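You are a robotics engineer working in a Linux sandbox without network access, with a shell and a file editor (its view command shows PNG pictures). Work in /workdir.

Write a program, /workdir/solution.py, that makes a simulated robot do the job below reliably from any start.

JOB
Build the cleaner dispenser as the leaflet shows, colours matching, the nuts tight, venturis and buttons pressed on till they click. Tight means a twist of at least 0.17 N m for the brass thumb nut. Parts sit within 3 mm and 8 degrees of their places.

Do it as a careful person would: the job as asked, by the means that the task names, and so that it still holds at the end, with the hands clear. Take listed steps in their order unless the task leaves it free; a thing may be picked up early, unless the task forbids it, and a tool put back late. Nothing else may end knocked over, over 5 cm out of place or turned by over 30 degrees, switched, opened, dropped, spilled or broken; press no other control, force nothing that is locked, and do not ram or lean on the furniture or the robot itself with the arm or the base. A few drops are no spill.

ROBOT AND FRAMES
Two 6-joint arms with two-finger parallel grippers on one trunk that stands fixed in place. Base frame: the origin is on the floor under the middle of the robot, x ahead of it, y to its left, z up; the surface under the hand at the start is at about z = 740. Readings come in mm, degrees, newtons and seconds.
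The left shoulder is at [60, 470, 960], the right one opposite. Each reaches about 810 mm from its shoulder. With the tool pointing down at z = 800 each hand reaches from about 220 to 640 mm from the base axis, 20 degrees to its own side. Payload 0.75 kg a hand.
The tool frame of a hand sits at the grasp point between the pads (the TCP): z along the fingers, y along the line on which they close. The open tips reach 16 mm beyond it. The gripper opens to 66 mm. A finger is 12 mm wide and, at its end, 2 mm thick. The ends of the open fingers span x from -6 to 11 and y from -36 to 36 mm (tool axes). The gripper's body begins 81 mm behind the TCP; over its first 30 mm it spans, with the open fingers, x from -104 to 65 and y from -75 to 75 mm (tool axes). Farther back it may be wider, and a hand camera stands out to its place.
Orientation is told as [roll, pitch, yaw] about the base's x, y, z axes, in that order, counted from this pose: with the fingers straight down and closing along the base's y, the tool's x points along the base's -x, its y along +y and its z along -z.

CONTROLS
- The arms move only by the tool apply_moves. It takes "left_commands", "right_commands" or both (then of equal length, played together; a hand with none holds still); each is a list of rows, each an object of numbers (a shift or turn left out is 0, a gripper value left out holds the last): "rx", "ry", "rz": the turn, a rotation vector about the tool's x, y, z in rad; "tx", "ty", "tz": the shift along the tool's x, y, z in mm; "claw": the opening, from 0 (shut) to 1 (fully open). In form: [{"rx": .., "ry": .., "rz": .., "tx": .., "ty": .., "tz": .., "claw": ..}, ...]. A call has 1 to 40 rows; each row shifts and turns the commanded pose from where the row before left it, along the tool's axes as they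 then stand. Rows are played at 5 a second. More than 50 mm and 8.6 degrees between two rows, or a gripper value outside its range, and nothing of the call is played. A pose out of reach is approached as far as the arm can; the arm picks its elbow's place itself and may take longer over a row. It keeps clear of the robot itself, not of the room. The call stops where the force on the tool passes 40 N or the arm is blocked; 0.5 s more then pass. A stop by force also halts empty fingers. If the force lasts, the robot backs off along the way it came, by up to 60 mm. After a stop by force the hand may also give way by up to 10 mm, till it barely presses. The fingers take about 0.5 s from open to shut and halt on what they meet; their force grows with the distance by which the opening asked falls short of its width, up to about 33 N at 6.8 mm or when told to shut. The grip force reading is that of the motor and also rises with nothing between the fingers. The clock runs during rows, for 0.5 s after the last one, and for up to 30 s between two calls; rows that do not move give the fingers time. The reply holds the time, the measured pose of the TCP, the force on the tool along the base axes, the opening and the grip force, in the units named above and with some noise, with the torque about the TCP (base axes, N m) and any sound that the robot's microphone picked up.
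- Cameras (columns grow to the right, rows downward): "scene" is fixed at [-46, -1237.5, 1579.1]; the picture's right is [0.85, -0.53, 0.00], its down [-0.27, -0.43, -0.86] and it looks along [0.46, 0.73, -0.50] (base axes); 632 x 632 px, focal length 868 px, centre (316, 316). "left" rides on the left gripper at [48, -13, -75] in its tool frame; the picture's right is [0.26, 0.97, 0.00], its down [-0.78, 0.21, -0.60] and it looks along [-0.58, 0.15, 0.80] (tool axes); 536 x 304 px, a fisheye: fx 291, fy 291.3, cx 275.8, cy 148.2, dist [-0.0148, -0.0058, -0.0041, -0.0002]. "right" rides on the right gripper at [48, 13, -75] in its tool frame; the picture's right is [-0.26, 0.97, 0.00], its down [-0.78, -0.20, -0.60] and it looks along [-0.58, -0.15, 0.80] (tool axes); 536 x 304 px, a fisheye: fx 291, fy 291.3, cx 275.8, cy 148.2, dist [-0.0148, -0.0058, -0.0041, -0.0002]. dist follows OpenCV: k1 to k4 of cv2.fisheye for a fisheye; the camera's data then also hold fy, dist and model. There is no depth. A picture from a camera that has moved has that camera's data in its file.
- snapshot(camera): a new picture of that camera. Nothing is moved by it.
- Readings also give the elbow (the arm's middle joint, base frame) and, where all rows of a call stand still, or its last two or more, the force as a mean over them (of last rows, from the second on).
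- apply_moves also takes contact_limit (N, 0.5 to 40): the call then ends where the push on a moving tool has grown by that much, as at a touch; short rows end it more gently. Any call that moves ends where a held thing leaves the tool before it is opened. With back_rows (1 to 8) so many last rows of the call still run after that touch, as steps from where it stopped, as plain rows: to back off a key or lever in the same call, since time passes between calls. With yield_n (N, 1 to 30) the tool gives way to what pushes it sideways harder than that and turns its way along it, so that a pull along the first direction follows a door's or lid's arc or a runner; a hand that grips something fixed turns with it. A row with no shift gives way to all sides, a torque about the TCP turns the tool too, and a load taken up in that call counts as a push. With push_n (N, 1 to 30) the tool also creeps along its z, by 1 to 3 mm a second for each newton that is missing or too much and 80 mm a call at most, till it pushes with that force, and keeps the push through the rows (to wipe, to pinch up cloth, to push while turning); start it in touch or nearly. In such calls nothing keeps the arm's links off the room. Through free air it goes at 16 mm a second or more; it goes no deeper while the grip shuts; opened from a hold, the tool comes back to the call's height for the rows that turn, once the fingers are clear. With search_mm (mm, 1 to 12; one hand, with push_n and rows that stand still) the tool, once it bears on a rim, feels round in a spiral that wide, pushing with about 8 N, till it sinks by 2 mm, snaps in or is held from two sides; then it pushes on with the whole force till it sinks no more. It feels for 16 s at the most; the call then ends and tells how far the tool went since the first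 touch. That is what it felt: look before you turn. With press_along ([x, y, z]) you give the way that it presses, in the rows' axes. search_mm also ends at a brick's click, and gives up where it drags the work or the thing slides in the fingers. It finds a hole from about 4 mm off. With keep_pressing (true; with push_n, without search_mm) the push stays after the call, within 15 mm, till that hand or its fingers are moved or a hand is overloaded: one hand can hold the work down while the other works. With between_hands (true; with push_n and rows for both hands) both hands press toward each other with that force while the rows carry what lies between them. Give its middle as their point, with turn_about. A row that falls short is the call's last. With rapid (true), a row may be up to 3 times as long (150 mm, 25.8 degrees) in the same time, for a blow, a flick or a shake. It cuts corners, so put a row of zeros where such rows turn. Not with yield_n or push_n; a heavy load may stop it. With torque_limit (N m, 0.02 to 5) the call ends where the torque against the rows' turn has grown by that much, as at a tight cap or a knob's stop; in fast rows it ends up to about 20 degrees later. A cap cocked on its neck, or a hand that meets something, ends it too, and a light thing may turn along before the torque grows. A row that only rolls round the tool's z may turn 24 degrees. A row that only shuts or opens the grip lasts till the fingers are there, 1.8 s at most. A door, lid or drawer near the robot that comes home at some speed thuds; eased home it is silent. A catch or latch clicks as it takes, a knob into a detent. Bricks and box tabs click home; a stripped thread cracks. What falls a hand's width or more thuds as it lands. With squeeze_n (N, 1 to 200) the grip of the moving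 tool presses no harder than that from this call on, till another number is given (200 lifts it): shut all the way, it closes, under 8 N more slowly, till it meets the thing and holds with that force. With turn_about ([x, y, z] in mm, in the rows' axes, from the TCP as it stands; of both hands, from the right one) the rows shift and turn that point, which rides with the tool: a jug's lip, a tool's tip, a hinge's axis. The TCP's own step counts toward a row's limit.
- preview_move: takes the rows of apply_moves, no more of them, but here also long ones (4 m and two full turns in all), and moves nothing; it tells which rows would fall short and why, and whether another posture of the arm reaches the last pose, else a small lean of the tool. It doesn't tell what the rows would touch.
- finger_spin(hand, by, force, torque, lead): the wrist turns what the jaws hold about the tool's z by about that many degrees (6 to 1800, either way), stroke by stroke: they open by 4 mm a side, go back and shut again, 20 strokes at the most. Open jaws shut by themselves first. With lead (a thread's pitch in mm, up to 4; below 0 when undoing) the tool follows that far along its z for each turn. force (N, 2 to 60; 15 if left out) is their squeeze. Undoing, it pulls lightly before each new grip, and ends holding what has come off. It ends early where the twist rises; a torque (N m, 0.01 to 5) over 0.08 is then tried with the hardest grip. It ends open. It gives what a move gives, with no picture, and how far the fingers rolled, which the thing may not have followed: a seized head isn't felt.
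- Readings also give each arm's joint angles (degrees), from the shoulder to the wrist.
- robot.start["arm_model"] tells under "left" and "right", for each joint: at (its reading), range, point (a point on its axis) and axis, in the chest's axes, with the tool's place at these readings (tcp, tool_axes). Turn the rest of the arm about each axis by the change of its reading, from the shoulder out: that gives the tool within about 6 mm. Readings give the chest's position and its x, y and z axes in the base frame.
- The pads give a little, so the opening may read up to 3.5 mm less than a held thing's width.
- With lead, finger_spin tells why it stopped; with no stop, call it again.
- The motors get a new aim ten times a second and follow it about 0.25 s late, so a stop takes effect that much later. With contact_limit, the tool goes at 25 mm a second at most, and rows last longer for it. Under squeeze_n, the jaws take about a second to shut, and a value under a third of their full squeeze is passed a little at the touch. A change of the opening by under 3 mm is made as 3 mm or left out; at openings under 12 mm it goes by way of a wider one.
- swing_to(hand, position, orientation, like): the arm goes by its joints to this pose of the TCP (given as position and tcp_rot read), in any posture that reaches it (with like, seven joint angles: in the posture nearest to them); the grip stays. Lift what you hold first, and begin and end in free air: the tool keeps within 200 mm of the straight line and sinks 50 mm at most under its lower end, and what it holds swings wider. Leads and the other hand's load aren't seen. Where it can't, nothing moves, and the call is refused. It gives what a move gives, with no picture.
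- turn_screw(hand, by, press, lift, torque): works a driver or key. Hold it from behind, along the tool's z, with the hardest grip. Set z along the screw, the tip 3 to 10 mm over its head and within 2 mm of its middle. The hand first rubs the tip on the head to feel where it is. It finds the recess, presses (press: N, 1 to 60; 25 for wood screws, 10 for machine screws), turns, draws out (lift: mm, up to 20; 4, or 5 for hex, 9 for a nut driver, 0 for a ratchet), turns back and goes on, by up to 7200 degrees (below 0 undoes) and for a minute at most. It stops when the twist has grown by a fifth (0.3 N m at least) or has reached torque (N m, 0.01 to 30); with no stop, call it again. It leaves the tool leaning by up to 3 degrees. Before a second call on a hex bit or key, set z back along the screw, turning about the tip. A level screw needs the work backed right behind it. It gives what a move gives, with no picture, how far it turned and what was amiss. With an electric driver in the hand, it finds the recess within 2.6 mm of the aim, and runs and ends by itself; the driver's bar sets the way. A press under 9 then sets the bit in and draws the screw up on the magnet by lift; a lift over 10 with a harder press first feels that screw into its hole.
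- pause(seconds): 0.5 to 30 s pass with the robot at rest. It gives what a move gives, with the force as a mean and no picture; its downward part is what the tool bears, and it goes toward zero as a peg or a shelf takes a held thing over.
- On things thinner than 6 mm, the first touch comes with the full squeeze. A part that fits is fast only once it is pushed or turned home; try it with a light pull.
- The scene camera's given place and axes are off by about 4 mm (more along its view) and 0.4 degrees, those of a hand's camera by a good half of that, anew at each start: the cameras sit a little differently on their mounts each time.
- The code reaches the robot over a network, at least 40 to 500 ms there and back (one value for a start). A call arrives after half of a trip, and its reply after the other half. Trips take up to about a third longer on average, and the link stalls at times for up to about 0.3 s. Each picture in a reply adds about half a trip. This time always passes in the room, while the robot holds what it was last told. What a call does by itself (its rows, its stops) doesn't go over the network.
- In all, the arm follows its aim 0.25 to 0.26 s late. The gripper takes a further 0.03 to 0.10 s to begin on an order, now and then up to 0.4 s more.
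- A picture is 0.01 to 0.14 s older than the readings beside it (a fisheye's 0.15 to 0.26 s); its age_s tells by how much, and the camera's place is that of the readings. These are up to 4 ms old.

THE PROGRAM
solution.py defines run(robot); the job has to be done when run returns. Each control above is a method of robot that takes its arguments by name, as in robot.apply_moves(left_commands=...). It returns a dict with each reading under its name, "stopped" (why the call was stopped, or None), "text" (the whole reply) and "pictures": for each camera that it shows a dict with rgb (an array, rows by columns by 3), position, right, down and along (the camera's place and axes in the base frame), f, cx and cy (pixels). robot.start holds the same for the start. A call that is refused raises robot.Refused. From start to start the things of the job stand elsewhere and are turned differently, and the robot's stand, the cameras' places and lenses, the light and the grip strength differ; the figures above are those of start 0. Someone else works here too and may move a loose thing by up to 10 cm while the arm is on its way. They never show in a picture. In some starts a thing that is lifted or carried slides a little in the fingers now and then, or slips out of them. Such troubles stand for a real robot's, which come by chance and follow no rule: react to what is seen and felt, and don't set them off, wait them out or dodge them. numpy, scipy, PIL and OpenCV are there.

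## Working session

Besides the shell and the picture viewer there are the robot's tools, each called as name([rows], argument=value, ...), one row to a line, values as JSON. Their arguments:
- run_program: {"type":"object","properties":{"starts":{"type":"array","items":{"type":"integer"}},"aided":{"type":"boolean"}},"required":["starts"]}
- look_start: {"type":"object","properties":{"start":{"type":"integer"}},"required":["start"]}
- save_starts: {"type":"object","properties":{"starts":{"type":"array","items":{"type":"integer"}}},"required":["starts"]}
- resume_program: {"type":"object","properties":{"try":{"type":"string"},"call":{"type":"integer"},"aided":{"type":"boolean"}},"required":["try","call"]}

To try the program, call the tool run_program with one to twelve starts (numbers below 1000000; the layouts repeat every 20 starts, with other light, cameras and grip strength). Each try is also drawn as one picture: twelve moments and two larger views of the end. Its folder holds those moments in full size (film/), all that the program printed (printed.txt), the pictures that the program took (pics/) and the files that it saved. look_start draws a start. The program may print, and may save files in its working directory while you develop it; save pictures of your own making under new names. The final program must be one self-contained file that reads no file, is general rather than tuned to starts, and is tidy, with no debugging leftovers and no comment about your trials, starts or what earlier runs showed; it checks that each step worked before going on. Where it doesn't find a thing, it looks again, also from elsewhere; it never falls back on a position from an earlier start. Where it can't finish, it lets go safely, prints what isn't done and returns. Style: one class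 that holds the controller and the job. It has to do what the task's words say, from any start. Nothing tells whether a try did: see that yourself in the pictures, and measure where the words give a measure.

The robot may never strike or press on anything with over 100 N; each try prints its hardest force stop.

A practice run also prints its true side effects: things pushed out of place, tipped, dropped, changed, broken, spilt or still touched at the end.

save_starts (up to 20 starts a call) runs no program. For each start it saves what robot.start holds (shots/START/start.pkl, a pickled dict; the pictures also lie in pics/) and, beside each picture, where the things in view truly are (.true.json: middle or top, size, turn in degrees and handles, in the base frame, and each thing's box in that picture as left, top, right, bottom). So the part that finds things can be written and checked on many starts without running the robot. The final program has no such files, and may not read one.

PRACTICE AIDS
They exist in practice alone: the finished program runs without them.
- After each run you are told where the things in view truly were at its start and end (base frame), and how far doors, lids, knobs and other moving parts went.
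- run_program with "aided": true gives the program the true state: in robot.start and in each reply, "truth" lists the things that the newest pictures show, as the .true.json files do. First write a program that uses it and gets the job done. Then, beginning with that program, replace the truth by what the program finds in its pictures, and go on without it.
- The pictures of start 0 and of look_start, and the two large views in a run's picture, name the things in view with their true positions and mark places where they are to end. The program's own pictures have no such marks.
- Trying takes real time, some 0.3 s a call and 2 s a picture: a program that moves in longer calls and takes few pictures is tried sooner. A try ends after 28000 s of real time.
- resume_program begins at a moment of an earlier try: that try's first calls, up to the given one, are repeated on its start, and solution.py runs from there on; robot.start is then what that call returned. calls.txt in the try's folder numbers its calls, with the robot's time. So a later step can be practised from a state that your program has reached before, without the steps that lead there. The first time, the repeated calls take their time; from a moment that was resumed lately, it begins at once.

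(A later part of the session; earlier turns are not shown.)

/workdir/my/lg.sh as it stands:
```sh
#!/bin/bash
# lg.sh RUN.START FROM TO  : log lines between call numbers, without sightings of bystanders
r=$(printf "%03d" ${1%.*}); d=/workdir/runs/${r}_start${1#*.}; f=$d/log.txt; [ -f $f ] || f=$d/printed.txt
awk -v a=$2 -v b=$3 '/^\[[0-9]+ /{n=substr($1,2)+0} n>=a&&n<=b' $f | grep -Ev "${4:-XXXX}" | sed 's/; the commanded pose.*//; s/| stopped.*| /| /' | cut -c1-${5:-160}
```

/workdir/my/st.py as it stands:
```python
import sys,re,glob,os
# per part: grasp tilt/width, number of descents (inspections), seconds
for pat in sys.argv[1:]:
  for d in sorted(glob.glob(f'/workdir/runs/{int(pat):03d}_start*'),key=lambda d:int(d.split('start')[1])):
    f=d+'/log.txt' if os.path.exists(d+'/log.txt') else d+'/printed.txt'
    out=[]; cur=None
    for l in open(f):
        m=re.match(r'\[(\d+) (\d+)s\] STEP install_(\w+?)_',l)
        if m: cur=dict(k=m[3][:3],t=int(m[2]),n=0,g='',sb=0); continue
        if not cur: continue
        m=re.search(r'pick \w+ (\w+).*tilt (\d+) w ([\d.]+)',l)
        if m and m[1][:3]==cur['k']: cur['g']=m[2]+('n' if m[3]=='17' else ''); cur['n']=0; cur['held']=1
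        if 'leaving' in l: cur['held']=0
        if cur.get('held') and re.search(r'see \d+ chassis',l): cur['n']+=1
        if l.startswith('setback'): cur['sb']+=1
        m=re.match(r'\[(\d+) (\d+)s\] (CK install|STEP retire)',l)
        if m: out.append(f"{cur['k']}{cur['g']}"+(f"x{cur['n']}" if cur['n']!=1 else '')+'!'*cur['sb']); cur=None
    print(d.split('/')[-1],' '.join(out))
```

run_program(starts=[100,101,103,106,108,109,111,113,119,110], aided=true)

```text
start 100: the program ran to its end; ended at 1196 s after 762 calls; force stops 0; side effects: none; picture: runs/044_start100/film.png
truly, at the start (base frame, mm): dispenser chassis middle [560.0, -93.0, 771.0], turned -79.0 degrees; red piston middle [632.0, 95.0, 770.0], turned 80.0 degrees; yellow metering tip middle [676.0, 148.0, 758.0], turned 89.0 degrees; return spring middle [371.0, -312.0, 751.0], turned 88.0 degrees; blue piston middle [520.0, 114.0, 770.0], turned 84.0 degrees; purple metering tip middle [678.0, 228.0, 758.0], turned 89.0 degrees; return spring middle [527.0, -299.0, 751.0], turned 90.0 degrees; green piston middle [581.0, 111.0, 770.0], turned 85.0 degrees; orange metering tip middle [677.0, 188.0, 758.0], turned 89.0 degrees; return spring middle [370.0, -356.0, 751.0], turned 64.0 degrees; valve cover middle [679.0, -482.0, 747.0], turned -86.0 degrees; venturi middle [391.0, 62.0, 756.0], turned -94.0 degrees; red push button middle [415.0, -413.0, 749.0], turned 101.0 degrees; venturi middle [438.0, 118.0, 756.0], turned -96.0 degrees; blue push button middle [481.0, -300.0, 749.0], turned 74.0 degrees; venturi middle [475.0, 206.0, 756.0], turned -55.0 degrees
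truly, at the end (base frame, mm): dispenser chassis middle [291.0, -7.0, 771.0], turned -92.0 degrees; red piston middle [338.0, 51.0, 790.0], turned 48.0 degrees; yellow metering tip middle [282.0, 53.0, 785.0], turned 42.0 degrees; blue piston middle [336.0, -17.0, 790.0], turned 52.0 degrees; purple metering tip middle [280.0, -15.0, 785.0], turned 46.0 degrees; return spring middle [504.0, -299.0, 751.0], turned 97.0 degrees; green piston middle [334.0, -85.0, 790.0], turned 53.0 degrees; orange metering tip middle [278.0, -83.0, 785.0], turned 28.0 degrees; return spring middle [370.0, -356.0, 751.0], turned 64.0 degrees; valve cover middle [337.0, -16.0, 779.0], turned 88.0 degrees; venturi middle [273.0, -15.0, 764.0], turned -92.0 degrees; red push button middle [415.0, -413.0, 749.0], turned 101.0 degrees; venturi middle [275.0, 53.0, 764.0], turned -92.0 degrees; blue push button middle [479.0, -299.0, 749.0], turned 75.0 degrees; venturi middle [271.0, -83.0, 764.0], turned -92.0 degrees; green push button middle [530.0, -425.0, 749.0], turned 106.0 degrees
10 setbacks; Stopped: the nut is not where it was. Not done: brass nut, wire spring, wire spring, wire

start 101: the program ran to its end; ended at 1683 s after 937 calls; force stops 0; side effects: none; picture: runs/044_start101/film.png
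truly, at the start (base frame, mm): dispenser chassis middle [553.0, 7.0, 771.0], turned -82.0 degrees; red piston middle [579.0, 262.0, 770.0], turned 108.0 degrees; yellow metering tip middle [675.0, 242.0, 758.0], turned 82.0 degrees; return spring middle [362.0, -127.0, 751.0], turned 126.0 degrees; blue piston middle [625.0, 341.0, 770.0], turned 87.0 degrees; purple metering tip middle [686.0, 321.0, 758.0], turned 82.0 degrees; return spring middle [407.0, -221.0, 751.0], turned 72.0 degrees; green piston middle [531.0, 212.0, 770.0], turned 94.0 degrees; orange metering tip middle [681.0, 282.0, 758.0], turned 82.0 degrees; return spring middle [514.0, -250.0, 751.0], turned 118.0 degrees; valve cover middle [669.0, -335.0, 747.0], turned -90.0 degrees; venturi middle [368.0, 140.0, 756.0], turned -84.0 degrees; red push button middle [545.0, -371.0, 749.0], turned 91.0 degrees; venturi middle [428.0, 199.0, 756.0], turned -94.0 degrees; blue push button middle [410.0, -171.0, 749.0], turned 115.0 degrees; venturi middle [402.0, 318.0, 756.0], turned -126.0 degrees
truly, at the end (base frame, mm): dispenser chassis middle [294.0, -6.0, 771.0], turned -90.0 degrees; red piston middle [339.0, 54.0, 790.0], turned 65.0 degrees; yellow metering tip middle [283.0, 54.0, 785.0], turned 37.0 degrees; return spring middle [338.0, 55.0, 797.0], turned 141.0 degrees; blue piston middle [339.0, -14.0, 790.0], turned 44.0 degrees; purple metering tip middle [283.0, -14.0, 785.0], turned 37.0 degrees; orange metering tip middle [283.0, -82.0, 785.0], turned 22.0 degrees; return spring middle [339.0, -14.0, 797.0], turned 146.0 degrees; valve cover middle [339.0, -13.0, 778.0], turned -90.0 degrees; venturi middle [276.0, -82.0, 764.0], turned -90.0 degrees; red push button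 middle [339.0, 54.0, 817.0], turned 137.0 degrees; venturi middle [276.0, -14.0, 764.0], turned -90.0 degrees; blue push button middle [339.0, -14.0, 817.0], turned 131.0 degrees; venturi middle [276.0, 54.0, 764.0], turned -90.0 degrees; green push button middle [339.0, -81.0, 817.0], turned 129.0 degrees; brass thumb nut middle [339.0, -124.0, 793.0], turned 95.0 degrees
0 setbacks; The dispenser is built.

start 103: the program ran to its end; ended at 567 s after 329 calls; force stops 0; side effects: none; picture: runs/044_start103/film.png
truly, at the start (base frame, mm): dispenser chassis middle [559.0, -23.0, 771.0], turned -70.0 degrees; red piston middle [657.0, 205.0, 770.0], turned 93.0 degrees; yellow metering tip middle [664.0, 255.0, 758.0], turned 85.0 degrees; return spring middle [328.0, -165.0, 751.0], turned 70.0 degrees; blue piston middle [581.0, 347.0, 770.0], turned 62.0 degrees; purple metering tip middle [671.0, 335.0, 758.0], turned 85.0 degrees; return spring middle [440.0, -266.0, 751.0], turned 118.0 degrees; green piston middle [597.0, 188.0, 770.0], turned 109.0 degrees; orange metering tip middle [667.0, 295.0, 758.0], turned 85.0 degrees; return spring middle [389.0, -317.0, 751.0], turned 100.0 degrees; valve cover middle [684.0, -375.0, 747.0], turned -78.0 degrees; venturi middle [359.0, 124.0, 756.0], turned -83.0 degrees; red push button middle [593.0, -397.0, 749.0], turned 84.0 degrees; venturi middle [358.0, 209.0, 756.0], turned -114.0 degrees; blue push button middle [537.0, -251.0, 749.0], turned 96.0 degrees; venturi middle [515.0, 208.0, 756.0], turned -97.0 degrees
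truly, at the end (base frame, mm): dispenser chassis middle [281.0, -4.0, 771.0], turned -74.0 degrees; red piston middle [657.0, 205.0, 770.0], turned 93.0 degrees; yellow metering tip middle [664.0, 255.0, 758.0], turned 85.0 degrees; return spring middle [305.0, -211.0, 751.0], turned 71.0 degrees; blue piston middle [581.0, 347.0, 770.0], turned 62.0 degrees; purple metering tip middle [671.0, 335.0, 758.0], turned 85.0 degrees; return spring middle [440.0, -266.0, 751.0], turned 118.0 degrees; green piston middle [597.0, 188.0, 770.0], turned 109.0 degrees; orange metering tip middle [667.0, 295.0, 758.0], turned 85.0 degrees; return spring middle [389.0, -317.0, 751.0], turned 100.0 degrees; valve cover middle [684.0, -375.0, 747.0], turned -78.0 degrees; venturi middle [255.0, 180.0, 756.0], turned -90.0 degrees; red push button middle [593.0, -397.0, 749.0], turned 84.0 degrees; venturi middle [248.0, 49.0, 764.0], turned -74.0 degrees; blue push button middle [537.0, -251.0, 749.0], turned 96.0 degrees; venturi middle [267.0, -16.0, 764.0], turned -74.0 degrees
8 setbacks; Stopped: out of reach. Not done: white venturi, yellow tip, purple tip, orange tip, red pi

start 106: the program ran to its end; ended at 1654 s after 996 calls; force stops 0; side effects: none; picture: runs/044_start106/film.png
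truly, at the start (base frame, mm): dispenser chassis middle [544.0, -44.0, 771.0], turned -85.0 degrees; red piston middle [520.0, 175.0, 770.0], turned 81.0 degrees; yellow metering tip middle [670.0, 199.0, 758.0], turned 85.0 degrees; return spring middle [479.0, -269.0, 751.0], turned 83.0 degrees; blue piston middle [615.0, 355.0, 770.0], turned 112.0 degrees; purple metering tip middle [676.0, 279.0, 758.0], turned 85.0 degrees; return spring middle [430.0, -248.0, 751.0], turned 82.0 degrees; green piston middle [657.0, 138.0, 770.0], turned 88.0 degrees; orange metering tip middle [673.0, 239.0, 758.0], turned 85.0 degrees; return spring middle [379.0, -248.0, 751.0], turned 120.0 degrees; valve cover middle [667.0, -353.0, 747.0], turned -85.0 degrees; venturi middle [405.0, 175.0, 756.0], turned -58.0 degrees; red push button middle [527.0, -363.0, 749.0], turned 93.0 degrees; venturi middle [461.0, 239.0, 756.0], turned -92.0 degrees; blue push button middle [565.0, -251.0, 749.0], turned 96.0 degrees; venturi middle [449.0, 338.0, 756.0], turned -69.0 degrees
truly, at the end (base frame, mm): dispenser chassis middle [289.0, -2.0, 771.0], turned -93.0 degrees; red piston middle [337.0, 56.0, 790.0], turned 64.0 degrees; yellow metering tip middle [281.0, 58.0, 785.0], turned 53.0 degrees; return spring middle [330.0, -80.0, 797.0], turned 110.0 degrees; blue piston middle [333.0, -12.0, 790.0], turned 65.0 degrees; purple metering tip middle [277.0, -9.0, 785.0], turned 37.0 degrees; return spring middle [336.0, 55.0, 797.0], turned 108.0 degrees; orange metering tip middle [273.0, -78.0, 785.0], turned 53.0 degrees; return spring middle [333.0, -12.0, 797.0], turned 147.0 degrees; valve cover middle [333.0, -12.0, 778.0], turned -93.0 degrees; venturi middle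 [267.0, -77.0, 764.0], turned -92.0 degrees; red push button middle [337.0, 56.0, 817.0], turned 134.0 degrees; venturi middle [274.0, 59.0, 764.0], turned -93.0 degrees; blue push button middle [333.0, -12.0, 817.0], turned 124.0 degrees; venturi middle [271.0, -9.0, 764.0], turned -93.0 degrees; green push button middle [330.0, -80.0, 817.0], turned 137.0 degrees
4 setbacks; The dispenser is built.

start 108: the program ran to its end; ended at 1840 s after 1201 calls; force stops 0; side effects: none; picture: runs/044_start108/film.png
truly, at the start (base frame, mm): dispenser chassis middle [563.0, -21.0, 771.0], turned -105.0 degrees; red piston middle [495.0, 185.0, 770.0], turned 128.0 degrees; yellow metering tip middle [682.0, 243.0, 758.0], turned 55.0 degrees; return spring middle [403.0, -150.0, 751.0], turned 104.0 degrees; blue piston middle [456.0, 311.0, 770.0], turned 75.0 degrees; purple metering tip middle [728.0, 308.0, 758.0], turned 55.0 degrees; return spring middle [472.0, -247.0, 751.0], turned 65.0 degrees; green piston middle [592.0, 191.0, 770.0], turned 125.0 degrees; orange metering tip middle [705.0, 275.0, 758.0], turned 55.0 degrees; return spring middle [386.0, -346.0, 751.0], turned 121.0 degrees; valve cover middle [659.0, -361.0, 747.0], turned -92.0 degrees; venturi middle [378.0, 159.0, 756.0], turned -92.0 degrees; red push button middle [513.0, -401.0, 749.0], turned 115.0 degrees; venturi middle [500.0, 233.0, 756.0], turned -90.0 degrees; blue push button middle [537.0, -219.0, 749.0], turned 61.0 degrees; venturi middle [554.0, 369.0, 756.0], turned -76.0 degrees
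truly, at the end (base frame, mm): dispenser chassis middle [304.0, 6.0, 771.0], turned -106.0 degrees; red piston middle [364.0, 51.0, 790.0], turned 114.0 degrees; yellow metering tip middle [311.0, 66.0, 785.0], turned 24.0 degrees; return spring middle [326.0, -79.0, 797.0], turned 118.0 degrees; blue piston middle [345.0, -14.0, 790.0], turned 28.0 degrees; purple metering tip middle [292.0, 1.0, 785.0], turned 7.0 degrees; green piston middle [326.0, -79.0, 790.0], turned 94.0 degrees; orange metering tip middle [273.0, -64.0, 785.0], turned 10.0 degrees; return spring middle [345.0, -14.0, 797.0], turned 165.0 degrees; valve cover middle [345.0, -13.0, 778.0], turned -106.0 degrees; venturi middle [304.0, 68.0, 764.0], turned -106.0 degrees; red push button middle [364.0, 51.0, 817.0], turned 161.0 degrees; venturi middle [266.0, -62.0, 764.0], turned -106.0 degrees; blue push button middle [345.0, -14.0, 817.0], turned 90.0 degrees; venturi middle [285.0, 3.0, 764.0], turned -106.0 degrees; green push button middle [326.0, -79.0, 817.0], turned 135.0 degrees
4 setbacks; The dispenser is built.

start 109: the program ran to its end; ended at 1512 s after 958 calls; force stops 0; side effects: none; picture: runs/044_start109/film.png
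truly, at the start (base frame, mm): dispenser chassis middle [568.0, -96.0, 771.0], turned -73.0 degrees; red piston middle [564.0, 173.0, 770.0], turned 95.0 degrees; yellow metering tip middle [646.0, 154.0, 758.0], turned 85.0 degrees; return spring middle [327.0, -268.0, 751.0], turned 123.0 degrees; blue piston middle [515.0, 143.0, 770.0], turned 70.0 degrees; purple metering tip middle [653.0, 234.0, 758.0], turned 85.0 degrees; return spring middle [412.0, -360.0, 751.0], turned 55.0 degrees; green piston middle [570.0, 106.0, 770.0], turned 94.0 degrees; orange metering tip middle [650.0, 194.0, 758.0], turned 85.0 degrees; return spring middle [458.0, -481.0, 751.0], turned 102.0 degrees; valve cover middle [703.0, -457.0, 747.0], turned -92.0 degrees; venturi middle [382.0, 6.0, 756.0], turned -112.0 degrees; red push button middle [595.0, -448.0, 749.0], turned 85.0 degrees; venturi middle [378.0, 72.0, 756.0], turned -88.0 degrees; blue push button middle [501.0, -293.0, 749.0], turned 69.0 degrees; venturi middle [480.0, 201.0, 756.0], turned -110.0 degrees
truly, at the end (base frame, mm): dispenser chassis middle [298.0, -23.0, 771.0], turned -82.0 degrees; yellow metering tip middle [279.0, 34.0, 785.0], turned 49.0 degrees; return spring middle [354.0, -92.0, 797.0], turned 146.0 degrees; purple metering tip middle [289.0, -33.0, 785.0], turned 33.0 degrees; return spring middle [344.0, -25.0, 797.0], turned 93.0 degrees; orange metering tip middle [298.0, -100.0, 785.0], turned 49.0 degrees; return spring middle [334.0, 43.0, 797.0], turned 170.0 degrees; valve cover middle [344.0, -24.0, 778.0], turned -82.0 degrees; venturi middle [282.0, -33.0, 764.0], turned -82.0 degrees; red push button middle [334.0, 43.0, 817.0], turned 153.0 degrees; venturi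 middle [292.0, -101.0, 764.0], turned -82.0 degrees; blue push button middle [344.0, -24.0, 817.0], turned 107.0 degrees; venturi middle [272.0, 34.0, 764.0], turned -82.0 degrees; green push button middle [353.0, -91.0, 817.0], turned 110.0 degrees; brass thumb nut middle [359.0, -133.0, 793.0], turned 76.0 degrees; brass thumb nut middle [328.0, 84.0, 793.0], turned 127.0 degrees
0 setbacks; The dispenser is built.

start 111: the program ran to its end; ended at 1262 s after 755 calls; force stops 0; side effects: none; picture: runs/044_start111/film.png
truly, at the start (base frame, mm): dispenser chassis middle [551.0, -1.0, 771.0], turned -111.0 degrees; red piston middle [614.0, 258.0, 770.0], turned 96.0 degrees; yellow metering tip middle [665.0, 245.0, 758.0], turned 78.0 degrees; return spring middle [361.0, -182.0, 751.0], turned 62.0 degrees; blue piston middle [519.0, 342.0, 770.0], turned 77.0 degrees; purple metering tip middle [681.0, 323.0, 758.0], turned 78.0 degrees; return spring middle [362.0, -284.0, 751.0], turned 118.0 degrees; green piston middle [583.0, 202.0, 770.0], turned 83.0 degrees; orange metering tip middle [673.0, 284.0, 758.0], turned 78.0 degrees; return spring middle [417.0, -337.0, 751.0], turned 96.0 degrees; valve cover middle [662.0, -366.0, 747.0], turned -94.0 degrees; venturi middle [513.0, 203.0, 756.0], turned -108.0 degrees; red push button middle [549.0, -384.0, 749.0], turned 92.0 degrees; venturi middle [517.0, 262.0, 756.0], turned -85.0 degrees; blue push button middle [504.0, -252.0, 749.0], turned 87.0 degrees; venturi middle [383.0, 303.0, 756.0], turned -114.0 degrees
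truly, at the end (base frame, mm): dispenser chassis middle [279.0, 28.0, 771.0], turned -111.0 degrees; red piston middle [614.0, 258.0, 770.0], turned 96.0 degrees; yellow metering tip middle [665.0, 245.0, 758.0], turned 78.0 degrees; return spring middle [359.0, -216.0, 751.0], turned 62.0 degrees; blue piston middle [519.0, 342.0, 770.0], turned 77.0 degrees; purple metering tip middle [681.0, 323.0, 758.0], turned 78.0 degrees; return spring middle [362.0, -284.0, 751.0], turned 118.0 degrees; green piston middle [583.0, 202.0, 770.0], turned 83.0 degrees; orange metering tip middle [673.0, 284.0, 758.0], turned 78.0 degrees; return spring middle [417.0, -337.0, 751.0], turned 96.0 degrees; valve cover middle [662.0, -366.0, 747.0], turned -94.0 degrees; venturi middle [513.0, 203.0, 756.0], turned -108.0 degrees; red push button middle [549.0, -384.0, 749.0], turned 92.0 degrees; venturi middle [517.0, 262.0, 756.0], turned -85.0 degrees; blue push button middle [504.0, -252.0, 749.0], turned 87.0 degrees; venturi middle [383.0, 303.0, 756.0], turned -114.0 degrees
8 setbacks; Stopped: the chassis does not come to its place. Not done: white venturi, white venturi, w

start 113: the program ran to its end; ended at 2167 s after 1333 calls; force stops 0; side effects: none; picture: runs/044_start113/film.png
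truly, at the start (base frame, mm): dispenser chassis middle [546.0, -13.0, 771.0], turned -104.0 degrees; red piston middle [526.0, 224.0, 770.0], turned 106.0 degrees; yellow metering tip middle [706.0, 252.0, 758.0], turned 115.0 degrees; return spring middle [478.0, -221.0, 751.0], turned 61.0 degrees; blue piston middle [514.0, 290.0, 770.0], turned 125.0 degrees; purple metering tip middle [672.0, 324.0, 758.0], turned 115.0 degrees; return spring middle [594.0, -205.0, 751.0], turned 59.0 degrees; green piston middle [577.0, 183.0, 770.0], turned 70.0 degrees; orange metering tip middle [689.0, 288.0, 758.0], turned 115.0 degrees; return spring middle [333.0, -281.0, 751.0], turned 78.0 degrees; valve cover middle [667.0, -330.0, 747.0], turned -93.0 degrees; venturi middle [361.0, 86.0, 756.0], turned -86.0 degrees; red push button middle [527.0, -409.0, 749.0], turned 87.0 degrees; venturi middle [398.0, 233.0, 756.0], turned -91.0 degrees; blue push button middle [539.0, -227.0, 749.0], turned 98.0 degrees; venturi middle [406.0, 331.0, 756.0], turned -53.0 degrees
truly, at the end (base frame, mm): dispenser chassis middle [298.0, 15.0, 771.0], turned -108.0 degrees; red piston middle [359.0, 58.0, 790.0], turned 88.0 degrees; yellow metering tip middle [306.0, 74.0, 785.0], turned 83.0 degrees; blue piston middle [338.0, -6.0, 790.0], turned 80.0 degrees; purple metering tip middle [285.0, 11.0, 785.0], turned 67.0 degrees; green piston middle [318.0, -71.0, 790.0], turned 37.0 degrees; orange metering tip middle [265.0, -55.0, 785.0], turned 53.0 degrees; return spring middle [318.0, -71.0, 797.0], turned 105.0 degrees; valve cover middle [339.0, -6.0, 778.0], turned -108.0 degrees; venturi middle [279.0, 12.0, 764.0], turned -108.0 degrees; red push button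 middle [359.0, 58.0, 817.0], turned 144.0 degrees; venturi middle [300.0, 77.0, 764.0], turned -108.0 degrees; blue push button middle [338.0, -6.0, 817.0], turned 125.0 degrees; venturi middle [258.0, -53.0, 764.0], turned -108.0 degrees; green push button middle [318.0, -71.0, 817.0], turned 105.0 degrees; brass thumb nut middle [305.0, -112.0, 793.0], turned 92.0 degrees
5 setbacks; The dispenser is built.

start 119: the program ran to its end; ended at 1542 s after 921 calls; force stops 0; side effects: none; picture: runs/044_start119/film.png
truly, at the start (base frame, mm): dispenser chassis middle [546.0, -32.0, 771.0], turned -87.0 degrees; red piston middle [540.0, 197.0, 770.0], turned 88.0 degrees; yellow metering tip middle [658.0, 189.0, 758.0], turned 87.0 degrees; return spring middle [391.0, -169.0, 751.0], turned 77.0 degrees; blue piston middle [606.0, 305.0, 770.0], turned 55.0 degrees; purple metering tip middle [662.0, 269.0, 758.0], turned 87.0 degrees; return spring middle [483.0, -330.0, 751.0], turned 75.0 degrees; green piston middle [600.0, 241.0, 770.0], turned 59.0 degrees; orange metering tip middle [660.0, 229.0, 758.0], turned 87.0 degrees; return spring middle [396.0, -375.0, 751.0], turned 114.0 degrees; valve cover middle [669.0, -335.0, 747.0], turned -90.0 degrees; venturi middle [456.0, 161.0, 756.0], turned -117.0 degrees; red push button middle [412.0, -271.0, 749.0], turned 108.0 degrees; venturi middle [478.0, 263.0, 756.0], turned -72.0 degrees; blue push button middle [550.0, -235.0, 749.0], turned 81.0 degrees; venturi middle [477.0, 356.0, 756.0], turned -64.0 degrees
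truly, at the end (base frame, mm): dispenser chassis middle [291.0, -12.0, 771.0], turned -96.0 degrees; red piston middle [342.0, 43.0, 790.0], turned 71.0 degrees; yellow metering tip middle [287.0, 49.0, 785.0], turned 67.0 degrees; return spring middle [342.0, 43.0, 797.0], turned 104.0 degrees; blue piston middle [335.0, -24.0, 790.0], turned 6.0 degrees; purple metering tip middle [280.0, -19.0, 785.0], turned 51.0 degrees; return spring middle [328.0, -92.0, 797.0], turned 114.0 degrees; green piston middle [328.0, -92.0, 790.0], turned 8.0 degrees; orange metering tip middle [273.0, -86.0, 785.0], turned 35.0 degrees; return spring middle [335.0, -24.0, 797.0], turned 153.0 degrees; valve cover middle [335.0, -24.0, 778.0], turned -96.0 degrees; venturi middle [280.0, 50.0, 764.0], turned -96.0 degrees; red push button middle [342.0, 43.0, 817.0], turned 131.0 degrees; venturi middle [266.0, -86.0, 764.0], turned -96.0 degrees; blue push button middle [335.0, -24.0, 817.0], turned 103.0 degrees; venturi middle [273.0, -18.0, 764.0], turned -96.0 degrees
1 setbacks; The dispenser is built.

start 110: the program ran to its end; ended at 1515 s after 942 calls; force stops 0; side effects: none; picture: runs/044_start110/film.png
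truly, at the start (base frame, mm): dispenser chassis middle [534.0, -23.0, 771.0], turned -89.0 degrees; red piston middle [723.0, 218.0, 770.0], turned 78.0 degrees; yellow metering tip middle [639.0, 202.0, 758.0], turned 78.0 degrees; return spring middle [405.0, -120.0, 751.0], turned 89.0 degrees; blue piston middle [537.0, 357.0, 770.0], turned 104.0 degrees; purple metering tip middle [656.0, 280.0, 758.0], turned 78.0 degrees; return spring middle [350.0, -172.0, 751.0], turned 72.0 degrees; green piston middle [656.0, 113.0, 770.0], turned 82.0 degrees; orange metering tip middle [648.0, 241.0, 758.0], turned 78.0 degrees; return spring middle [499.0, -417.0, 751.0], turned 107.0 degrees; valve cover middle [661.0, -317.0, 747.0], turned -91.0 degrees; venturi middle [506.0, 192.0, 756.0], turned -47.0 degrees; red push button middle [599.0, -401.0, 749.0], turned 93.0 degrees; venturi middle [403.0, 205.0, 756.0], turned -75.0 degrees; blue push button middle [511.0, -243.0, 749.0], turned 101.0 degrees; venturi middle [438.0, 291.0, 756.0], turned -63.0 degrees
truly, at the end (base frame, mm): dispenser chassis middle [297.0, -4.0, 771.0], turned -92.0 degrees; red piston middle [344.0, 55.0, 790.0], turned 51.0 degrees; yellow metering tip middle [288.0, 56.0, 785.0], turned 47.0 degrees; return spring middle [341.0, -13.0, 797.0], turned 98.0 degrees; blue piston middle [342.0, -13.0, 790.0], turned 60.0 degrees; purple metering tip middle [286.0, -12.0, 785.0], turned 46.0 degrees; return spring middle [343.0, 55.0, 797.0], turned 87.0 degrees; green piston middle [340.0, -82.0, 790.0], turned 53.0 degrees; orange metering tip middle [284.0, -80.0, 785.0], turned 46.0 degrees; return spring middle [340.0, -81.0, 797.0], turned 166.0 degrees; valve cover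 middle [342.0, -13.0, 778.0], turned -92.0 degrees; venturi middle [277.0, -80.0, 764.0], turned -92.0 degrees; venturi middle [281.0, 56.0, 764.0], turned -92.0 degrees; blue push button middle [342.0, -13.0, 817.0], turned 130.0 degrees; venturi middle [279.0, -12.0, 764.0], turned -92.0 degrees; green push button middle [340.0, -82.0, 817.0], turned 138.0 degrees
1 setbacks; The dispenser is built.
```

```bash
cd /workdir; python3 my/st.py 44; for s in 100 101 103 106 108 109 110 111 113 119; do echo "== $s"; grep -B0 -E "^setback|real " runs/044_start$s/log.txt | cut -c1-120 | uniq -c; done
```

```text
044_start100 ven0 ven0 ven4 tip32 tip24 tip28 pis28 pis4 pis12 cov0 nut12x2! nut0x0!!!!!!!!
044_start101 ven0 ven0 ven4 tip20 tip16 tip20 pis0 pis4 pis8 cov0 nut16 nut12 spr8 spr0 spr0 but8 but0 but0
044_start103 ven0 ven0x2 ven12x0!!!!!!!!
044_start106 ven0 ven0 ven4 tip28 tip20 tip24 pis0! pis0 pis32 cov0x2 nut16 nut0!!! spr8 spr0 spr0 but8 but0 but0
044_start108 ven0! ven0 ven0 tip20 tip28 tip24 pis0 pis0 pis8 cov0 nut16 nut0 spr8 spr0 spr0 but8 but0 but0
044_start109 ven0 ven0 ven12 tip24 tip16 tip20 pis4 pis0 pis12 cov0 nut12 nut0 spr4 spr0 spr0 but4 but0 but0
044_start110 ven0 ven0 ven0 tip16 tip12x2 tip12 pis36 pis0 pis32 cov0x2 nut16x2 nut0 spr8 spr0 spr0 but8 but0 but0
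044_start111 
044_start113 ven0 ven0 ven0 tip28 tip12 tip20 pis0 pis0 pis8 cov0 nut16x2! nut0 spr8 spr0 spr0 but8 but0 but0
044_start119 ven0 ven0 ven0 tip24 tip16 tip20 pis0 pis4 pis8 cov0 nut16x2 nut0 spr8 spr0 spr0 but8 but0 but0
== 100
      1 setback: the chassis does not come to its place
      1 --
      1 setback: stopped in row 7 (right hand): the held thing left the tool; the commanded pose is now the measured one
      1 --
      1 setback: no way to move the nut
      1 --
      1 setback: no way to move the nut
      1 --
      1 setback: no way to move the nut
      1 --
      1 setback: no way to move the nut
      1 --
      1 setback: no way to move the nut
      1 --
      1 setback: no way to move the nut
      1 --
      1 setback: the nut is not where it was
      1 --
      1 setback: the nut is not where it was
      1 --
      1 [762 1196s] real 1520 cpu 46 MB 175
== 101
      1 [937 1683s] real 2279 cpu 47 MB 174
== 103
      1 setback: out of reach
      1 --
      1 setback: out of reach
      1 --
      1 setback: out of reach
      1 --
      1 setback: out of reach
      1 --
      1 setback: out of reach
      1 --
      1 setback: out of reach
      1 --
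      1 setback: out of reach
      1 --
      1 setback: out of reach
      1 --
      1 [329 566s] real 541 cpu 17 MB 168
== 106
      1 setback: the piston is not to be seen in the fingers
      1 --
      1 setback: out of reach
      1 --
      1 setback: out of reach
      1 --
      1 setback: out of reach
      1 --
      1 [996 1654s] real 2238 cpu 49 MB 176
== 108
      1 setback: the chassis does not come to its place
      1 --
      1 setback: the chassis does not come to its place
      1 --
      1 setback: the chassis does not come to its place
      1 --
      1 setback: the venturi is not where it was
      1 --
      1 [1201 1840s] real 2333 cpu 60 MB 192
== 109
      1 [958 1512s] real 2095 cpu 48 MB 171
== 110
      1 setback: the spring is not where it was
      1 --
      1 [942 1515s] real 2134 cpu 48 MB 174
== 111
      1 setback: the chassis does not come to its place
      1 --
      1 setback: the chassis does not come to its place
      1 --
      1 setback: the chassis does not come to its place
      1 --
      1 setback: the chassis does not come to its place
      1 --
      1 setback: the chassis does not come to its place
      1 --
      1 setback: the chassis does not come to its place
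      1 --
      1 setback: the chassis does not come to its place
      1 --
      1 setback: the chassis does not come to its place
      1 --
      1 [755 1262s] real 1082 cpu 42 MB 192
== 113
      1 setback: the chassis does not come to its place
      1 --
      1 setback: the chassis does not come to its place
      1 --
      1 setback: the chassis does not come to its place
      1 --
      1 setback: the chassis does not come to its place
      1 --
      1 setback: stopped in row 33 (left hand): the held thing left the tool; the commanded pose is now the measured one
      1 --
      1 [1333 2167s] real 2731 cpu 66 MB 196
== 119
      1 setback: the spring is not where it was
      1 --
      1 [921 1542s] real 2227 cpu 46 MB 177
```

```bash
cd /workdir; for s in 100 101 103 106 108 109 110 111 113 119; do echo "== $s"; grep -E "\] drag |dragged|  found|CK draw_ch" runs/044_start$s/log.txt | cut -c1-110 | head -14; done
```

```text
== 100
[10 18s]   found [551.5, -101.8, 740.0, -80.2, 0.0]
[83 146s] drag right 24 0.0 [562.8, -97.9, 740.0, -78.8, 0.0]
[91 159s]   dragged [417.4, -50.5, 740.0, -83.7, 0.0]
[93 162s]   found [493.4, -90.3, 740.0, -77.6, 0.0]
[97 168s] drag right 12 0.0 [493.6, -89.9, 740.0, -77.6, 0.0]
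[110 194s]   dragged [314.3, 1.3, 740.0, -81.1, 0.0]
[112 197s]   found [321.0, 2.1, 740.0, -79.7, 0.0]
[117 208s] drag left 0 0.0 [320.9, 2.3, 740.0, -79.8, 0.0]
[129 230s]   dragged [223.6, -50.4, 740.0, -91.0, 0.0]
[131 233s]   found [221.9, -22.0, 740.0, -94.9, 0.0]
[135 238s] drag left 0 0.0 [222.1, -22.0, 740.0, -95.0, 0.0]
[143 253s]   dragged [288.7, -13.4, 740.0, -90.4, 0.0]
[145 256s]   found [257.5, -11.4, 740.0, -87.4, 0.0]
[150 268s] drag right 0 0.0 [257.8, -11.4, 740.0, -87.3, 0.0]
== 101
[8 16s]   found [553.6, -1.0, 740.0, -82.5, 0.0]
[108 214s] drag left 40 0.0 [557.7, 0.5, 740.0, -82.1, 0.0]
[116 229s]   dragged [411.5, -12.4, 740.0, -87.2, 0.0]
[118 233s]   found [473.7, 8.8, 740.0, -82.1, 0.0]
[122 240s] drag left 16 0.0 [474.1, 9.0, 740.0, -82.1, 0.0]
[134 264s]   dragged [304.3, -50.1, 740.0, -89.2, 0.0]
[136 268s]   found [382.5, -35.7, 740.0, -83.5, 0.0]
[141 281s] drag right 0 0.0 [382.6, -35.5, 740.0, -83.5, 0.0]
[150 298s]   dragged [283.4, -14.2, 740.0, -91.2, 0.0]
[152 302s]   found [291.8, -6.9, 740.0, -91.2, 0.0]
[152 302s] CK draw_chassis_near pic 38
== 103
[8 16s]   found [555.3, -30.1, 740.0, -67.8, 0.0]
[87 157s] drag right 36 0.0 [558.7, -29.1, 740.0, -69.4, 0.0]
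[95 170s]   dragged [425.8, -16.6, 740.0, -77.9, 0.0]
[97 174s]   found [505.6, -42.4, 740.0, -70.4, 0.0]
[101 180s] drag right 20 0.0 [505.8, -42.5, 740.0, -70.5, 0.0]
[112 204s]   dragged [431.3, -55.8, 740.0, -81.2, 0.0]
[114 208s]   found [419.3, -21.0, 740.0, -65.6, 0.0]
[119 219s] drag left 12 0.0 [419.5, -21.1, 740.0, -65.7, 0.0]
[127 232s]   dragged [280.6, -18.2, 740.0, -89.6, 0.0]
[129 236s]   found [362.5, -24.3, 740.0, -61.8, 0.0]
[133 242s] drag left 4 0.0 [363.1, -23.9, 740.0, -61.7, 0.0]
[146 266s]   dragged [367.2, 44.2, 740.0, -87.5, 0.0]
[148 270s]   found [372.1, 10.2, 740.0, -58.2, 0.0]
[152 276s] drag left 0 0.0 [372.3, 10.5, 740.0, -58.1, 0.0]
== 106
[8 16s]   found [548.0, -53.3, 740.0, -84.7, 0.0]
[63 127s] drag right 28 0.0 [556.1, -50.9, 740.0, -85.2, 0.0]
[71 140s]   dragged [431.4, -28.8, 740.0, -86.3, 0.0]
[73 144s]   found [516.2, -55.7, 740.0, -85.8, 0.0]
[77 150s] drag right 20 0.0 [517.0, -56.0, 740.0, -85.9, 0.0]
[90 175s]   dragged [424.0, -57.5, 740.0, -88.4, 0.0]
[92 179s]   found [425.7, -43.0, 740.0, -88.5, 0.0]
[96 185s] drag right 4 0.0 [425.9, -42.8, 740.0, -88.4, 0.0]
[105 202s]   dragged [277.3, -9.7, 740.0, -91.4, 0.0]
[107 206s]   found [306.6, 8.4, 740.0, -94.0, 0.0]
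[111 212s] drag right 0 0.0 [306.6, 8.3, 740.0, -94.0, 0.0]
[119 224s]   dragged [293.2, -10.4, 740.0, -90.4, 0.0]
[121 228s]   found [294.7, -4.2, 740.0, -94.0, 0.0]
[121 228s] CK draw_chassis_near pic 28
== 108
[8 16s]   found [550.5, -27.1, 740.0, -106.9, 0.0]
[83 144s] drag right 32 0.0 [557.7, -25.1, 740.0, -105.3, 0.0]
[91 157s]   dragged [426.9, -12.9, 740.0, -97.8, 0.0]
[93 160s]   found [511.0, -29.1, 740.0, -109.1, 0.0]
[97 166s] drag right 20 0.0 [510.7, -29.2, 740.0, -109.1, 0.0]
[105 178s]   dragged [392.1, -13.7, 740.0, -99.1, 0.0]
[107 182s]   found [463.6, -25.7, 740.0, -114.8, 0.0]
[111 188s] drag right 12 0.0 [463.3, -26.3, 740.0, -114.8, 0.0]
[120 202s]   dragged [378.5, -24.3, 740.0, -104.9, 0.0]
[122 206s]   found [410.1, -3.8, 740.0, -116.1, 0.0]
[126 211s] drag right 4 0.0 [409.9, -4.1, 740.0, -116.0, 0.0]
[134 224s]   dragged [274.9, -6.7, 740.0, -89.6, 0.0]
[136 227s]   found [356.4, 0.2, 740.0, -115.3, 0.0]
[140 233s] drag right 0 0.0 [356.5, -0.1, 740.0, -115.3, 0.0]
== 109
[8 14s]   found [562.3, -103.5, 740.0, -72.9, 0.0]
[85 153s] drag right 24 0.0 [568.3, -100.7, 740.0, -73.0, 0.0]
[93 165s]   dragged [434.2, -54.9, 740.0, -79.6, 0.0]
[95 169s]   found [520.9, -100.7, 740.0, -71.8, 0.0]
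[99 175s] drag right 16 0.0 [521.4, -100.8, 740.0, -71.8, 0.0]
[107 188s]   dragged [393.2, -50.0, 740.0, -80.2, 0.0]
[109 192s]   found [462.8, -90.1, 740.0, -68.7, 0.0]
[113 197s] drag right 8 0.0 [463.0, -90.3, 740.0, -68.6, 0.0]
[122 212s]   dragged [376.2, -53.5, 740.0, -80.2, 0.0]
[124 215s]   found [376.1, -58.7, 740.0, -76.7, 0.0]
[128 221s] drag right 0 0.0 [376.4, -58.6, 740.0, -76.6, 0.0]
[137 235s]   dragged [284.6, -11.4, 740.0, -90.9, 0.0]
[139 239s]   found [284.6, -19.4, 740.0, -82.7, 0.0]
[139 239s] CK draw_chassis_near pic 34
== 110
[8 15s]   found [530.5, -30.1, 740.0, -89.7, 0.0]
[91 157s] drag right 28 0.0 [537.5, -26.2, 740.0, -88.9, 0.0]
[100 172s]   dragged [410.5, -22.5, 740.0, -89.6, 0.0]
[102 176s]   found [418.9, -12.4, 740.0, -90.5, 0.0]
[106 182s] drag right 8 0.0 [419.3, -12.4, 740.0, -90.5, 0.0]
[115 197s]   dragged [283.6, -13.4, 740.0, -91.2, 0.0]
[117 201s]   found [293.9, -2.8, 740.0, -93.8, 0.0]
[117 201s] CK draw_chassis_near pic 32
== 111
[8 16s]   found [535.5, -4.6, 740.0, -112.3, 0.0]
[53 109s] drag right 32 0.0 [546.3, -0.6, 740.0, -110.5, 0.0]
[61 122s]   dragged [421.8, 1.2, 740.0, -100.4, 0.0]
[63 126s]   found [502.2, -8.0, 740.0, -114.5, 0.0]
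[67 133s] drag right 20 0.0 [502.1, -8.0, 740.0, -114.5, 0.0]
[75 147s]   dragged [383.1, -3.5, 740.0, -101.5, 0.0]
[77 151s]   found [448.8, -8.7, 740.0, -118.6, 0.0]
[97 182s] drag right 8 0.0 [448.8, -8.5, 740.0, -118.6, 0.0]
[107 200s]   dragged [373.6, -15.3, 740.0, -103.3, 0.0]
[109 204s]   found [381.0, -14.1, 740.0, -104.8, 0.0]
[113 210s] drag right 0 0.0 [381.1, -14.2, 740.0, -104.7, 0.0]
[122 227s]   dragged [290.2, -14.9, 740.0, -91.8, 0.0]
[124 230s]   found [298.4, 11.0, 740.0, -109.3, 0.0]
[129 243s] drag left 0 0.0 [298.2, 11.7, 740.0, -109.3, 0.0]
== 113
[8 16s]   found [538.3, -22.9, 740.0, -105.8, 0.0]
[65 128s] drag right 28 0.0 [542.2, -20.2, 740.0, -103.9, 0.0]
[73 141s]   dragged [409.5, -11.4, 740.0, -96.6, 0.0]
[75 145s]   found [482.8, -22.2, 740.0, -109.5, 0.0]
[79 151s] drag right 16 0.0 [482.6, -23.3, 740.0, -109.6, 0.0]
[95 175s]   dragged [370.3, -8.0, 740.0, -99.5, 0.0]
[97 178s]   found [417.4, -1.6, 740.0, -112.6, 0.0]
[101 185s] drag right 8 0.0 [417.3, -1.9, 740.0, -112.5, 0.0]
[109 198s]   dragged [279.5, -8.8, 740.0, -90.0, 0.0]
[111 202s]   found [357.0, 2.6, 740.0, -117.8, 0.0]
[115 208s] drag right 0 0.0 [357.0, 2.2, 740.0, -117.8, 0.0]
[124 223s]   dragged [283.3, -9.2, 740.0, -91.2, 0.0]
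[126 227s]   found [289.2, 11.2, 740.0, -111.5, 0.0]
[131 239s] drag left 0 0.0 [289.1, 10.5, 740.0, -111.5, 0.0]
== 119
[8 16s]   found [557.9, -34.3, 740.0, -84.3, 0.0]
[75 140s] drag right 32 0.0 [556.5, -35.5, 740.0, -87.3, 0.0]
[84 156s]   dragged [422.1, -28.9, 740.0, -89.1, 0.0]
[86 160s]   found [428.8, -20.1, 740.0, -90.3, 0.0]
[90 167s] drag right 8 0.0 [429.0, -20.9, 740.0, -90.4, 0.0]
[99 184s]   dragged [288.0, -15.6, 740.0, -91.2, 0.0]
[101 187s]   found [301.3, 2.3, 740.0, -97.5, 0.0]
[105 193s] drag right 0 0.0 [301.4, 1.6, 740.0, -97.4, 0.0]
[114 207s]   dragged [289.6, -11.0, 740.0, -90.8, 0.0]
[116 211s]   found [291.3, -3.6, 740.0, -97.4, 0.0]
[116 211s] CK draw_chassis_near pic 31
```

```bash
cd /workdir; grep -n -E "STEP install_nut|^setback" runs/044_start100/log.txt | head; my/lg.sh 44.100 560 640 "see [0-9]+ (spring|button|tip|pist|vent|rack)" 170 | head -90
```

```text
107:setback: the chassis does not come to its place
344:[546 808s] STEP install_nut_brass_-110.0
351:setback: stopped in row 7 (right hand): the held thing left the tool; the commanded pose is now the measured one
424:[718 1122s] STEP install_nut_brass_110.0
426:setback: no way to move the nut
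431:setback: no way to move the nut
436:setback: no way to move the nut
441:setback: no way to move the nut
446:setback: no way to move the nut
451:setback: no way to move the nut
[560 831s]   lose spring wire [533.0, -295.2, 740.0, 0.0, 0.0] pic 81
[564 837s]   see 83 nut brass None d(tool) [0.0, 0.0, 0.0]
[570 846s]   see 86 nut brass None d(tool) [0.0, 0.0, 0.0]
[572 850s]   see 87 nut brass (0.57, 14, 12.0) d(tool) [1.6, -1.0, -1.5]
[572 850s]   surveyed to pic 88 missing []
[572 850s] pick right nut brass [546.1, -491.3, 740.0, -0.1, 0.0] tilt 12 w 24.0 cost 2.8
[575 856s]     settle miss [-0.9, 0.5, -2.1]
[576 856s]   see 88 nut brass (0.76, 38, 0.1) d(tool) [0.2, 0.1, -0.2]
[579 860s]     settle miss [-0.2, -0.4, -1.1]
[580 862s]   held 23.3 pt [3.2, 0.0, 11.0]
[583 871s]     settle miss [1.3, 0.2, 3.1] rel [-0.2, 1.3, 21.7, 1.1, 2.6, -0.2]
[584 871s]   see 89 nut brass (0.67, 35, 10.9) d(tool) [2.0, 0.2, 1.6]
[584 871s]   see 89 chassis steel (0.75, 68, 2.6) d(tool) [0.2, 0.1, -0.8]
[587 874s]     settle miss [0.3, 0.2, 1.3] rel [-0.2, 0.3, 13.9, 0.7, 1.6, -0.2]
[590 877s]     settle miss [0.1, 0.1, 0.8] rel [-0.1, 0.1, 13.4, 0.7, 1.4, -0.1]
[592 879s]     settle miss [0.7, 0.3, 7.5] rel [-0.3, 0.7, 11.1, 0.3, 0.5, -0.0]
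[594 881s]   see 90 nut brass (0.64, 33, 1.8) d(tool) [0.0, 0.0, 0.1]
[594 881s]   see 90 chassis steel (0.6, 71, 4.4) d(tool) [-0.3, -0.3, -0.6]
[597 884s]     settle miss [0.1, -0.2, -0.2] rel [0.2, 0.1, 12.4, 0.7, 1.4, -0.1]
[599 886s]     settle miss [0.4, 0.6, 6.7] rel [-0.6, 0.5, 10.3, 0.5, 0.8, 0.1]
[600 890s] apply_moves | stopped in row 3 (right hand): it sank and bears again, or is held from two sides
[602 892s]     feel_in [-0.6, 0.5, 10.3, 0.5, 0.8, 0.1] -> [-1.9, 0.7, 4.0, 1.0, 1.4, 0.1]
[604 894s]     settle miss [0.7, 1.9, 5.3] rel [-2.0, 0.8, 3.8, 0.2, 0.6, 0.0]
[605 908s] apply_moves | stopped in row 3 (right hand): it sank and bears again, or is held from two sides
[607 910s]     feel_in [-2.0, 0.8, 3.8, 0.2, 0.6, 0.0] -> [1.1, -1.0, -1.2, 1.3, 2.7, 0.3]
[609 912s]     settle miss [-0.8, -1.3, 0.7] rel [1.3, -0.8, -0.8, -0.1, -0.2, 0.1]
[609 912s]   leaving [1.3, -0.8, -0.8, -0.1, -0.2, 0.1]
[614 919s]   see 91 chassis steel (0.58, 61, 1.5) d(tool) [0.6, -0.1, -0.1]
[614 919s]   see 91 nut brass (0.73, 35, 0.8) d(tool) [0.5, 0.2, -0.1]
[614 919s]   left nut brass [0.3, -0.4, -0.0, 0.4, 0.1, 0.0]
[618 931s]     settle miss [-1.8, 1.7, -2.4]
[619 931s]   see 92 chassis steel (0.58, 267, 1.3) d(tool) [-0.0, -0.5, 0.2]
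[622 936s]   see 93 nut brass (0.75, 42, 0.8) d(tool) [0.6, -0.2, -0.7]
[625 938s]     settle miss [0.1, 0.5, -0.7]
[626 940s]     nut [-109.7, 46.5, 53.9] chassis [287.9, -15.1, 740.0, -89.7, 0.0] in tool [3.4, 0.5, 11.0]
[627 951s]     turned to -162.2 lim 0.17 Tz 0.13 open 23.8 in tool [3.5, 0.2, 10.5] [1.1, -1.7, -3.9]
[634 962s]   see 94 nut brass (0.79, 44, 0.7) d(tool) [1.0, -0.4, 0.1]
[637 965s]     settle miss [-0.3, 0.6, -0.6]
[638 966s]     nut [-109.7, 46.4, 53.8] chassis [288.2, -15.7, 740.0, -89.9, 0.0] in tool [2.9, 0.3, 11.0]
[639 975s]     turned to -162.3 lim 0.17 Tz 0.1 open 23.8 in tool [2.8, 0.7, 10.3] [2.0, -2.7, -6.0]
```

```bash
cd /workdir; my/lg.sh 44.100 546 574 "see [0-9]+ (tip|pist|vent|rack)" 170 | head -40; echo ....; my/lg.sh 44.100 718 762 "see [0-9]+ (spring|button|tip|pist|vent|rack)" 150 | head -50; echo; n=$(grep "held thing left" runs/044_start113/log.txt | head -1 | sed 's/^\[\([0-9]*\).*/\1/'); my/lg.sh 44.113 $((n-16)) $((n+25)) "see [0-9]+ (spring|button|tip|pist|vent|rack)" 170
```

```text
[546 808s]   see 78 chassis steel (0.61, 233, 2.4) d(tool) [0.1, -0.3, -0.3]
[546 808s]   see 78 cover black (0.8, 146, 2.3) d(tool) [-0.2, -0.7, -0.6]
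[546 808s]   left cover black [-0.2, 0.7, 0.4, 0.2, 0.1, 0.2]
[546 808s] CK install_cover_black_0.0 pic 79
[546 808s] STEP install_nut_brass_-110.0
[546 808s] pick right nut brass [630.8, -317.5, 740.0, -0.0, 0.0] tilt 12 w 24.0 cost 2.8
[549 817s]     settle miss [1.3, -0.6, 1.4]
[550 817s]   see 79 nut brass (0.77, 39, 0.3) d(tool) [0.5, 0.2, -0.3]
[553 820s]     settle miss [0.7, 0.6, 0.6]
[554 822s]   held 23.3 pt [4.6, 0.0, 12.4]
[555 824s] apply_moves | stopped in row 7 (right hand): the held thing left the tool
setback: stopped in row 7 (right hand): the held thing left the tool
[555 824s] RECOVER [('left', 66.0, None), ('right', 0.0, 'nut')] pic 80
[556 826s]   lose nut brass [626.8, -317.7, 845.4, 0.5, 0.2] pic 79
[556 826s] seek nut brass [626.8, -317.7, 845.4]
[560 831s]   lose spring wire [533.0, -295.2, 740.0, 0.0, 0.0] pic 81
[564 837s]   see 83 nut brass None d(tool) [0.0, 0.0, 0.0]
[564 837s]   see 83 spring wire (0.82, 13, 0.3) d(tool) [0.9, -1.3, -0.0]
[570 846s]   see 86 nut brass None d(tool) [0.0, 0.0, 0.0]
[572 850s]   see 87 nut brass (0.57, 14, 12.0) d(tool) [1.6, -1.0, -1.5]
[572 850s]   surveyed to pic 88 missing []
[572 850s] pick right nut brass [546.1, -491.3, 740.0, -0.1, 0.0] tilt 12 w 24.0 cost 2.8
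....
[718 1122s] CK install_nut_brass_-110.0 pic 101
[718 1122s] STEP install_nut_brass_110.0
[718 1122s]   lose nut brass [473.2, -261.6, 751.5, 168.0, 77.9] pic 100
setback: no way to move the nut
[718 1122s] RECOVER [('left', 37.2, None), ('right', 66.0, None)] pic 101
[720 1126s] seek nut brass [473.2, -261.6, 751.5]
[723 1133s]   see 101 nut brass (0.51, 16, 1.0) d(tool) [0.5, -0.8, -0.4]
[723 1133s]   lose nut brass [473.7, -261.2, 750.4, -175.9, 73.3] pic 101
setback: no way to move the nut
[723 1133s] RECOVER [('left', 66.0, None), ('right', 66.0, None)] pic 102
[724 1136s] seek nut brass [473.7, -261.2, 750.4]
[726 1138s]   see 102 nut brass (0.52, 16, 1.9) d(tool) [0.0, -0.8, 0.8]
[726 1138s]   lose nut brass [474.2, -261.5, 749.2, -175.6, 71.9] pic 102
setback: no way to move the nut
[726 1138s] RECOVER [('left', 66.0, None), ('right', 66.0, None)] pic 103
[727 1140s] seek nut brass [474.2, -261.5, 749.2]
[729 1142s]   see 103 nut brass (0.54, 17, 1.5) d(tool) [1.7, -0.7, -2.9]
[729 1142s]   lose nut brass [472.8, -261.7, 752.6, -173.3, 73.5] pic 103
setback: no way to move the nut
[729 1142s] RECOVER [('left', 66.0, None), ('right', 66.0, None)] pic 104
[730 1144s] seek nut brass [472.8, -261.7, 752.6]
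[732 1146s]   see 104 nut brass (0.57, 18, 1.5) d(tool) [0.9, -0.6, -1.9]
[732 1146s]   lose nut brass [473.4, -261.4, 751.5, -176.7, 71.1] pic 104
setback: no way to move the nut
[732 1146s] RECOVER [('left', 66.0, None), ('right', 66.0, None)] pic 105
[733 1148s] seek nut brass [473.4, -261.4, 751.5]
[735 1151s]   see 105 nut brass (0.54, 17, 2.0) d(tool) [1.6, -0.8, -2.4]
[735 1151s]   lose nut brass [473.0, -261.8, 752.2, -172.8, 72.9] pic 105
setback: no way to move the nut
[735 1151s] RECOVER [('left', 66.0, None), ('right', 66.0, None)] pic 106
[736 1153s] seek nut brass [473.0, -261.8, 752.2]
[738 1155s]   see 106 nut brass None d(tool) [0.0, 0.0, 0.0]
[740 1158s]   see 107 nut brass None d(tool) [0.0, 0.0, 0.0]
[742 1162s]   see 108 nut brass (0.53, 13, 0.4) d(tool) [1.9, -0.5, -0.2]
[742 1162s] pick right nut brass [465.8, -262.6, 740.0, -0.0, 0.0] tilt 0 w 24.0 cost 2.1
[745 1167s]     settle miss [-1.5, -1.3, -2.7]
[746 1167s]   see 109 nut brass None d(tool) [0.0, 0.0, 0.0]
[746 1167s]   lose nut brass [465.8, -262.6, 740.0, -0.0, 0.0] pic 109
setback: the nut is not where it was
[746 1167s] RECOVER [('left', 66.0, None), ('right', 37.0, None)] pic 110
[748 1171s] seek nut brass [465.8, -262.6, 740.0]
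[750 1175s]   see 110 nut brass None d(tool) [-1.6, 1.7, 0.7]
[752 1178s]   see 111 nut brass None d(tool) [0.0, 0.0, 0.0]
[754 1182s]   see 112 nut brass (0.58, 13, 0.5) d(tool) [1.9, -0.7, -0.2]
[754 1182s] pick right nut brass [466.6, -263.1, 740.0, 0.0, 0.0] tilt 0 w 24.0 cost 2.1
[757 1187s]     settle miss [-0.4, -0.2, -0.8]
[758 1187s]   see 113 nut brass None d(tool) [0.0, 0.0, 0.0]
[758 1187s]   lose nut brass [466.6, -263.1, 740.0, 0.0, 0.0] pic 113
[758 1187s]   see 113 nut brass None d(tool) [0.0, 0.0, 0.0]
setback: the nut is not where it was

[57 112s]     settle miss [-1.6, -0.1, 0.6]
[60 116s]   lies [289.2, 194.6, 740.0, -89.9, 0.0]
[64 128s]     settle miss [3.6, 2.9, 7.9]
[65 128s]   see 21 chassis steel (0.72, 176, 2.1) d(tool) [0.5, -0.6, 0.3]
[65 128s] drag right 28 0.0 [542.2, -20.2, 740.0, -103.9, 0.0]
[68 132s]     settle miss [0.6, -0.2, 1.4]
[70 137s] apply_moves | stopped in row 11 (right hand): the held thing left the tool
[73 141s]   dragged [409.5, -11.4, 740.0, -96.6, 0.0]
[75 145s]   see 22 chassis steel (0.82, 340, 0.0) d(tool) [-0.0, -0.4, 0.0]
[75 145s]   found [482.8, -22.2, 740.0, -109.5, 0.0]
[78 151s]     settle miss [0.6, -0.6, -0.1]
[79 151s]   see 23 chassis steel (0.8, 256, 2.4) d(tool) [0.9, -1.0, -0.0]
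[79 151s] drag right 16 0.0 [482.6, -23.3, 740.0, -109.6, 0.0]
[82 156s]     settle miss [-2.4, 7.3, 10.5]
[85 159s]     settle miss [0.6, -3.7, -4.9]
[88 162s]     settle miss [1.5, -2.2, -1.7]
[92 171s] apply_moves | stopped in row 1 (right hand): the held thing left the tool
[95 175s]   dragged [370.3, -8.0, 740.0, -99.5, 0.0]
```

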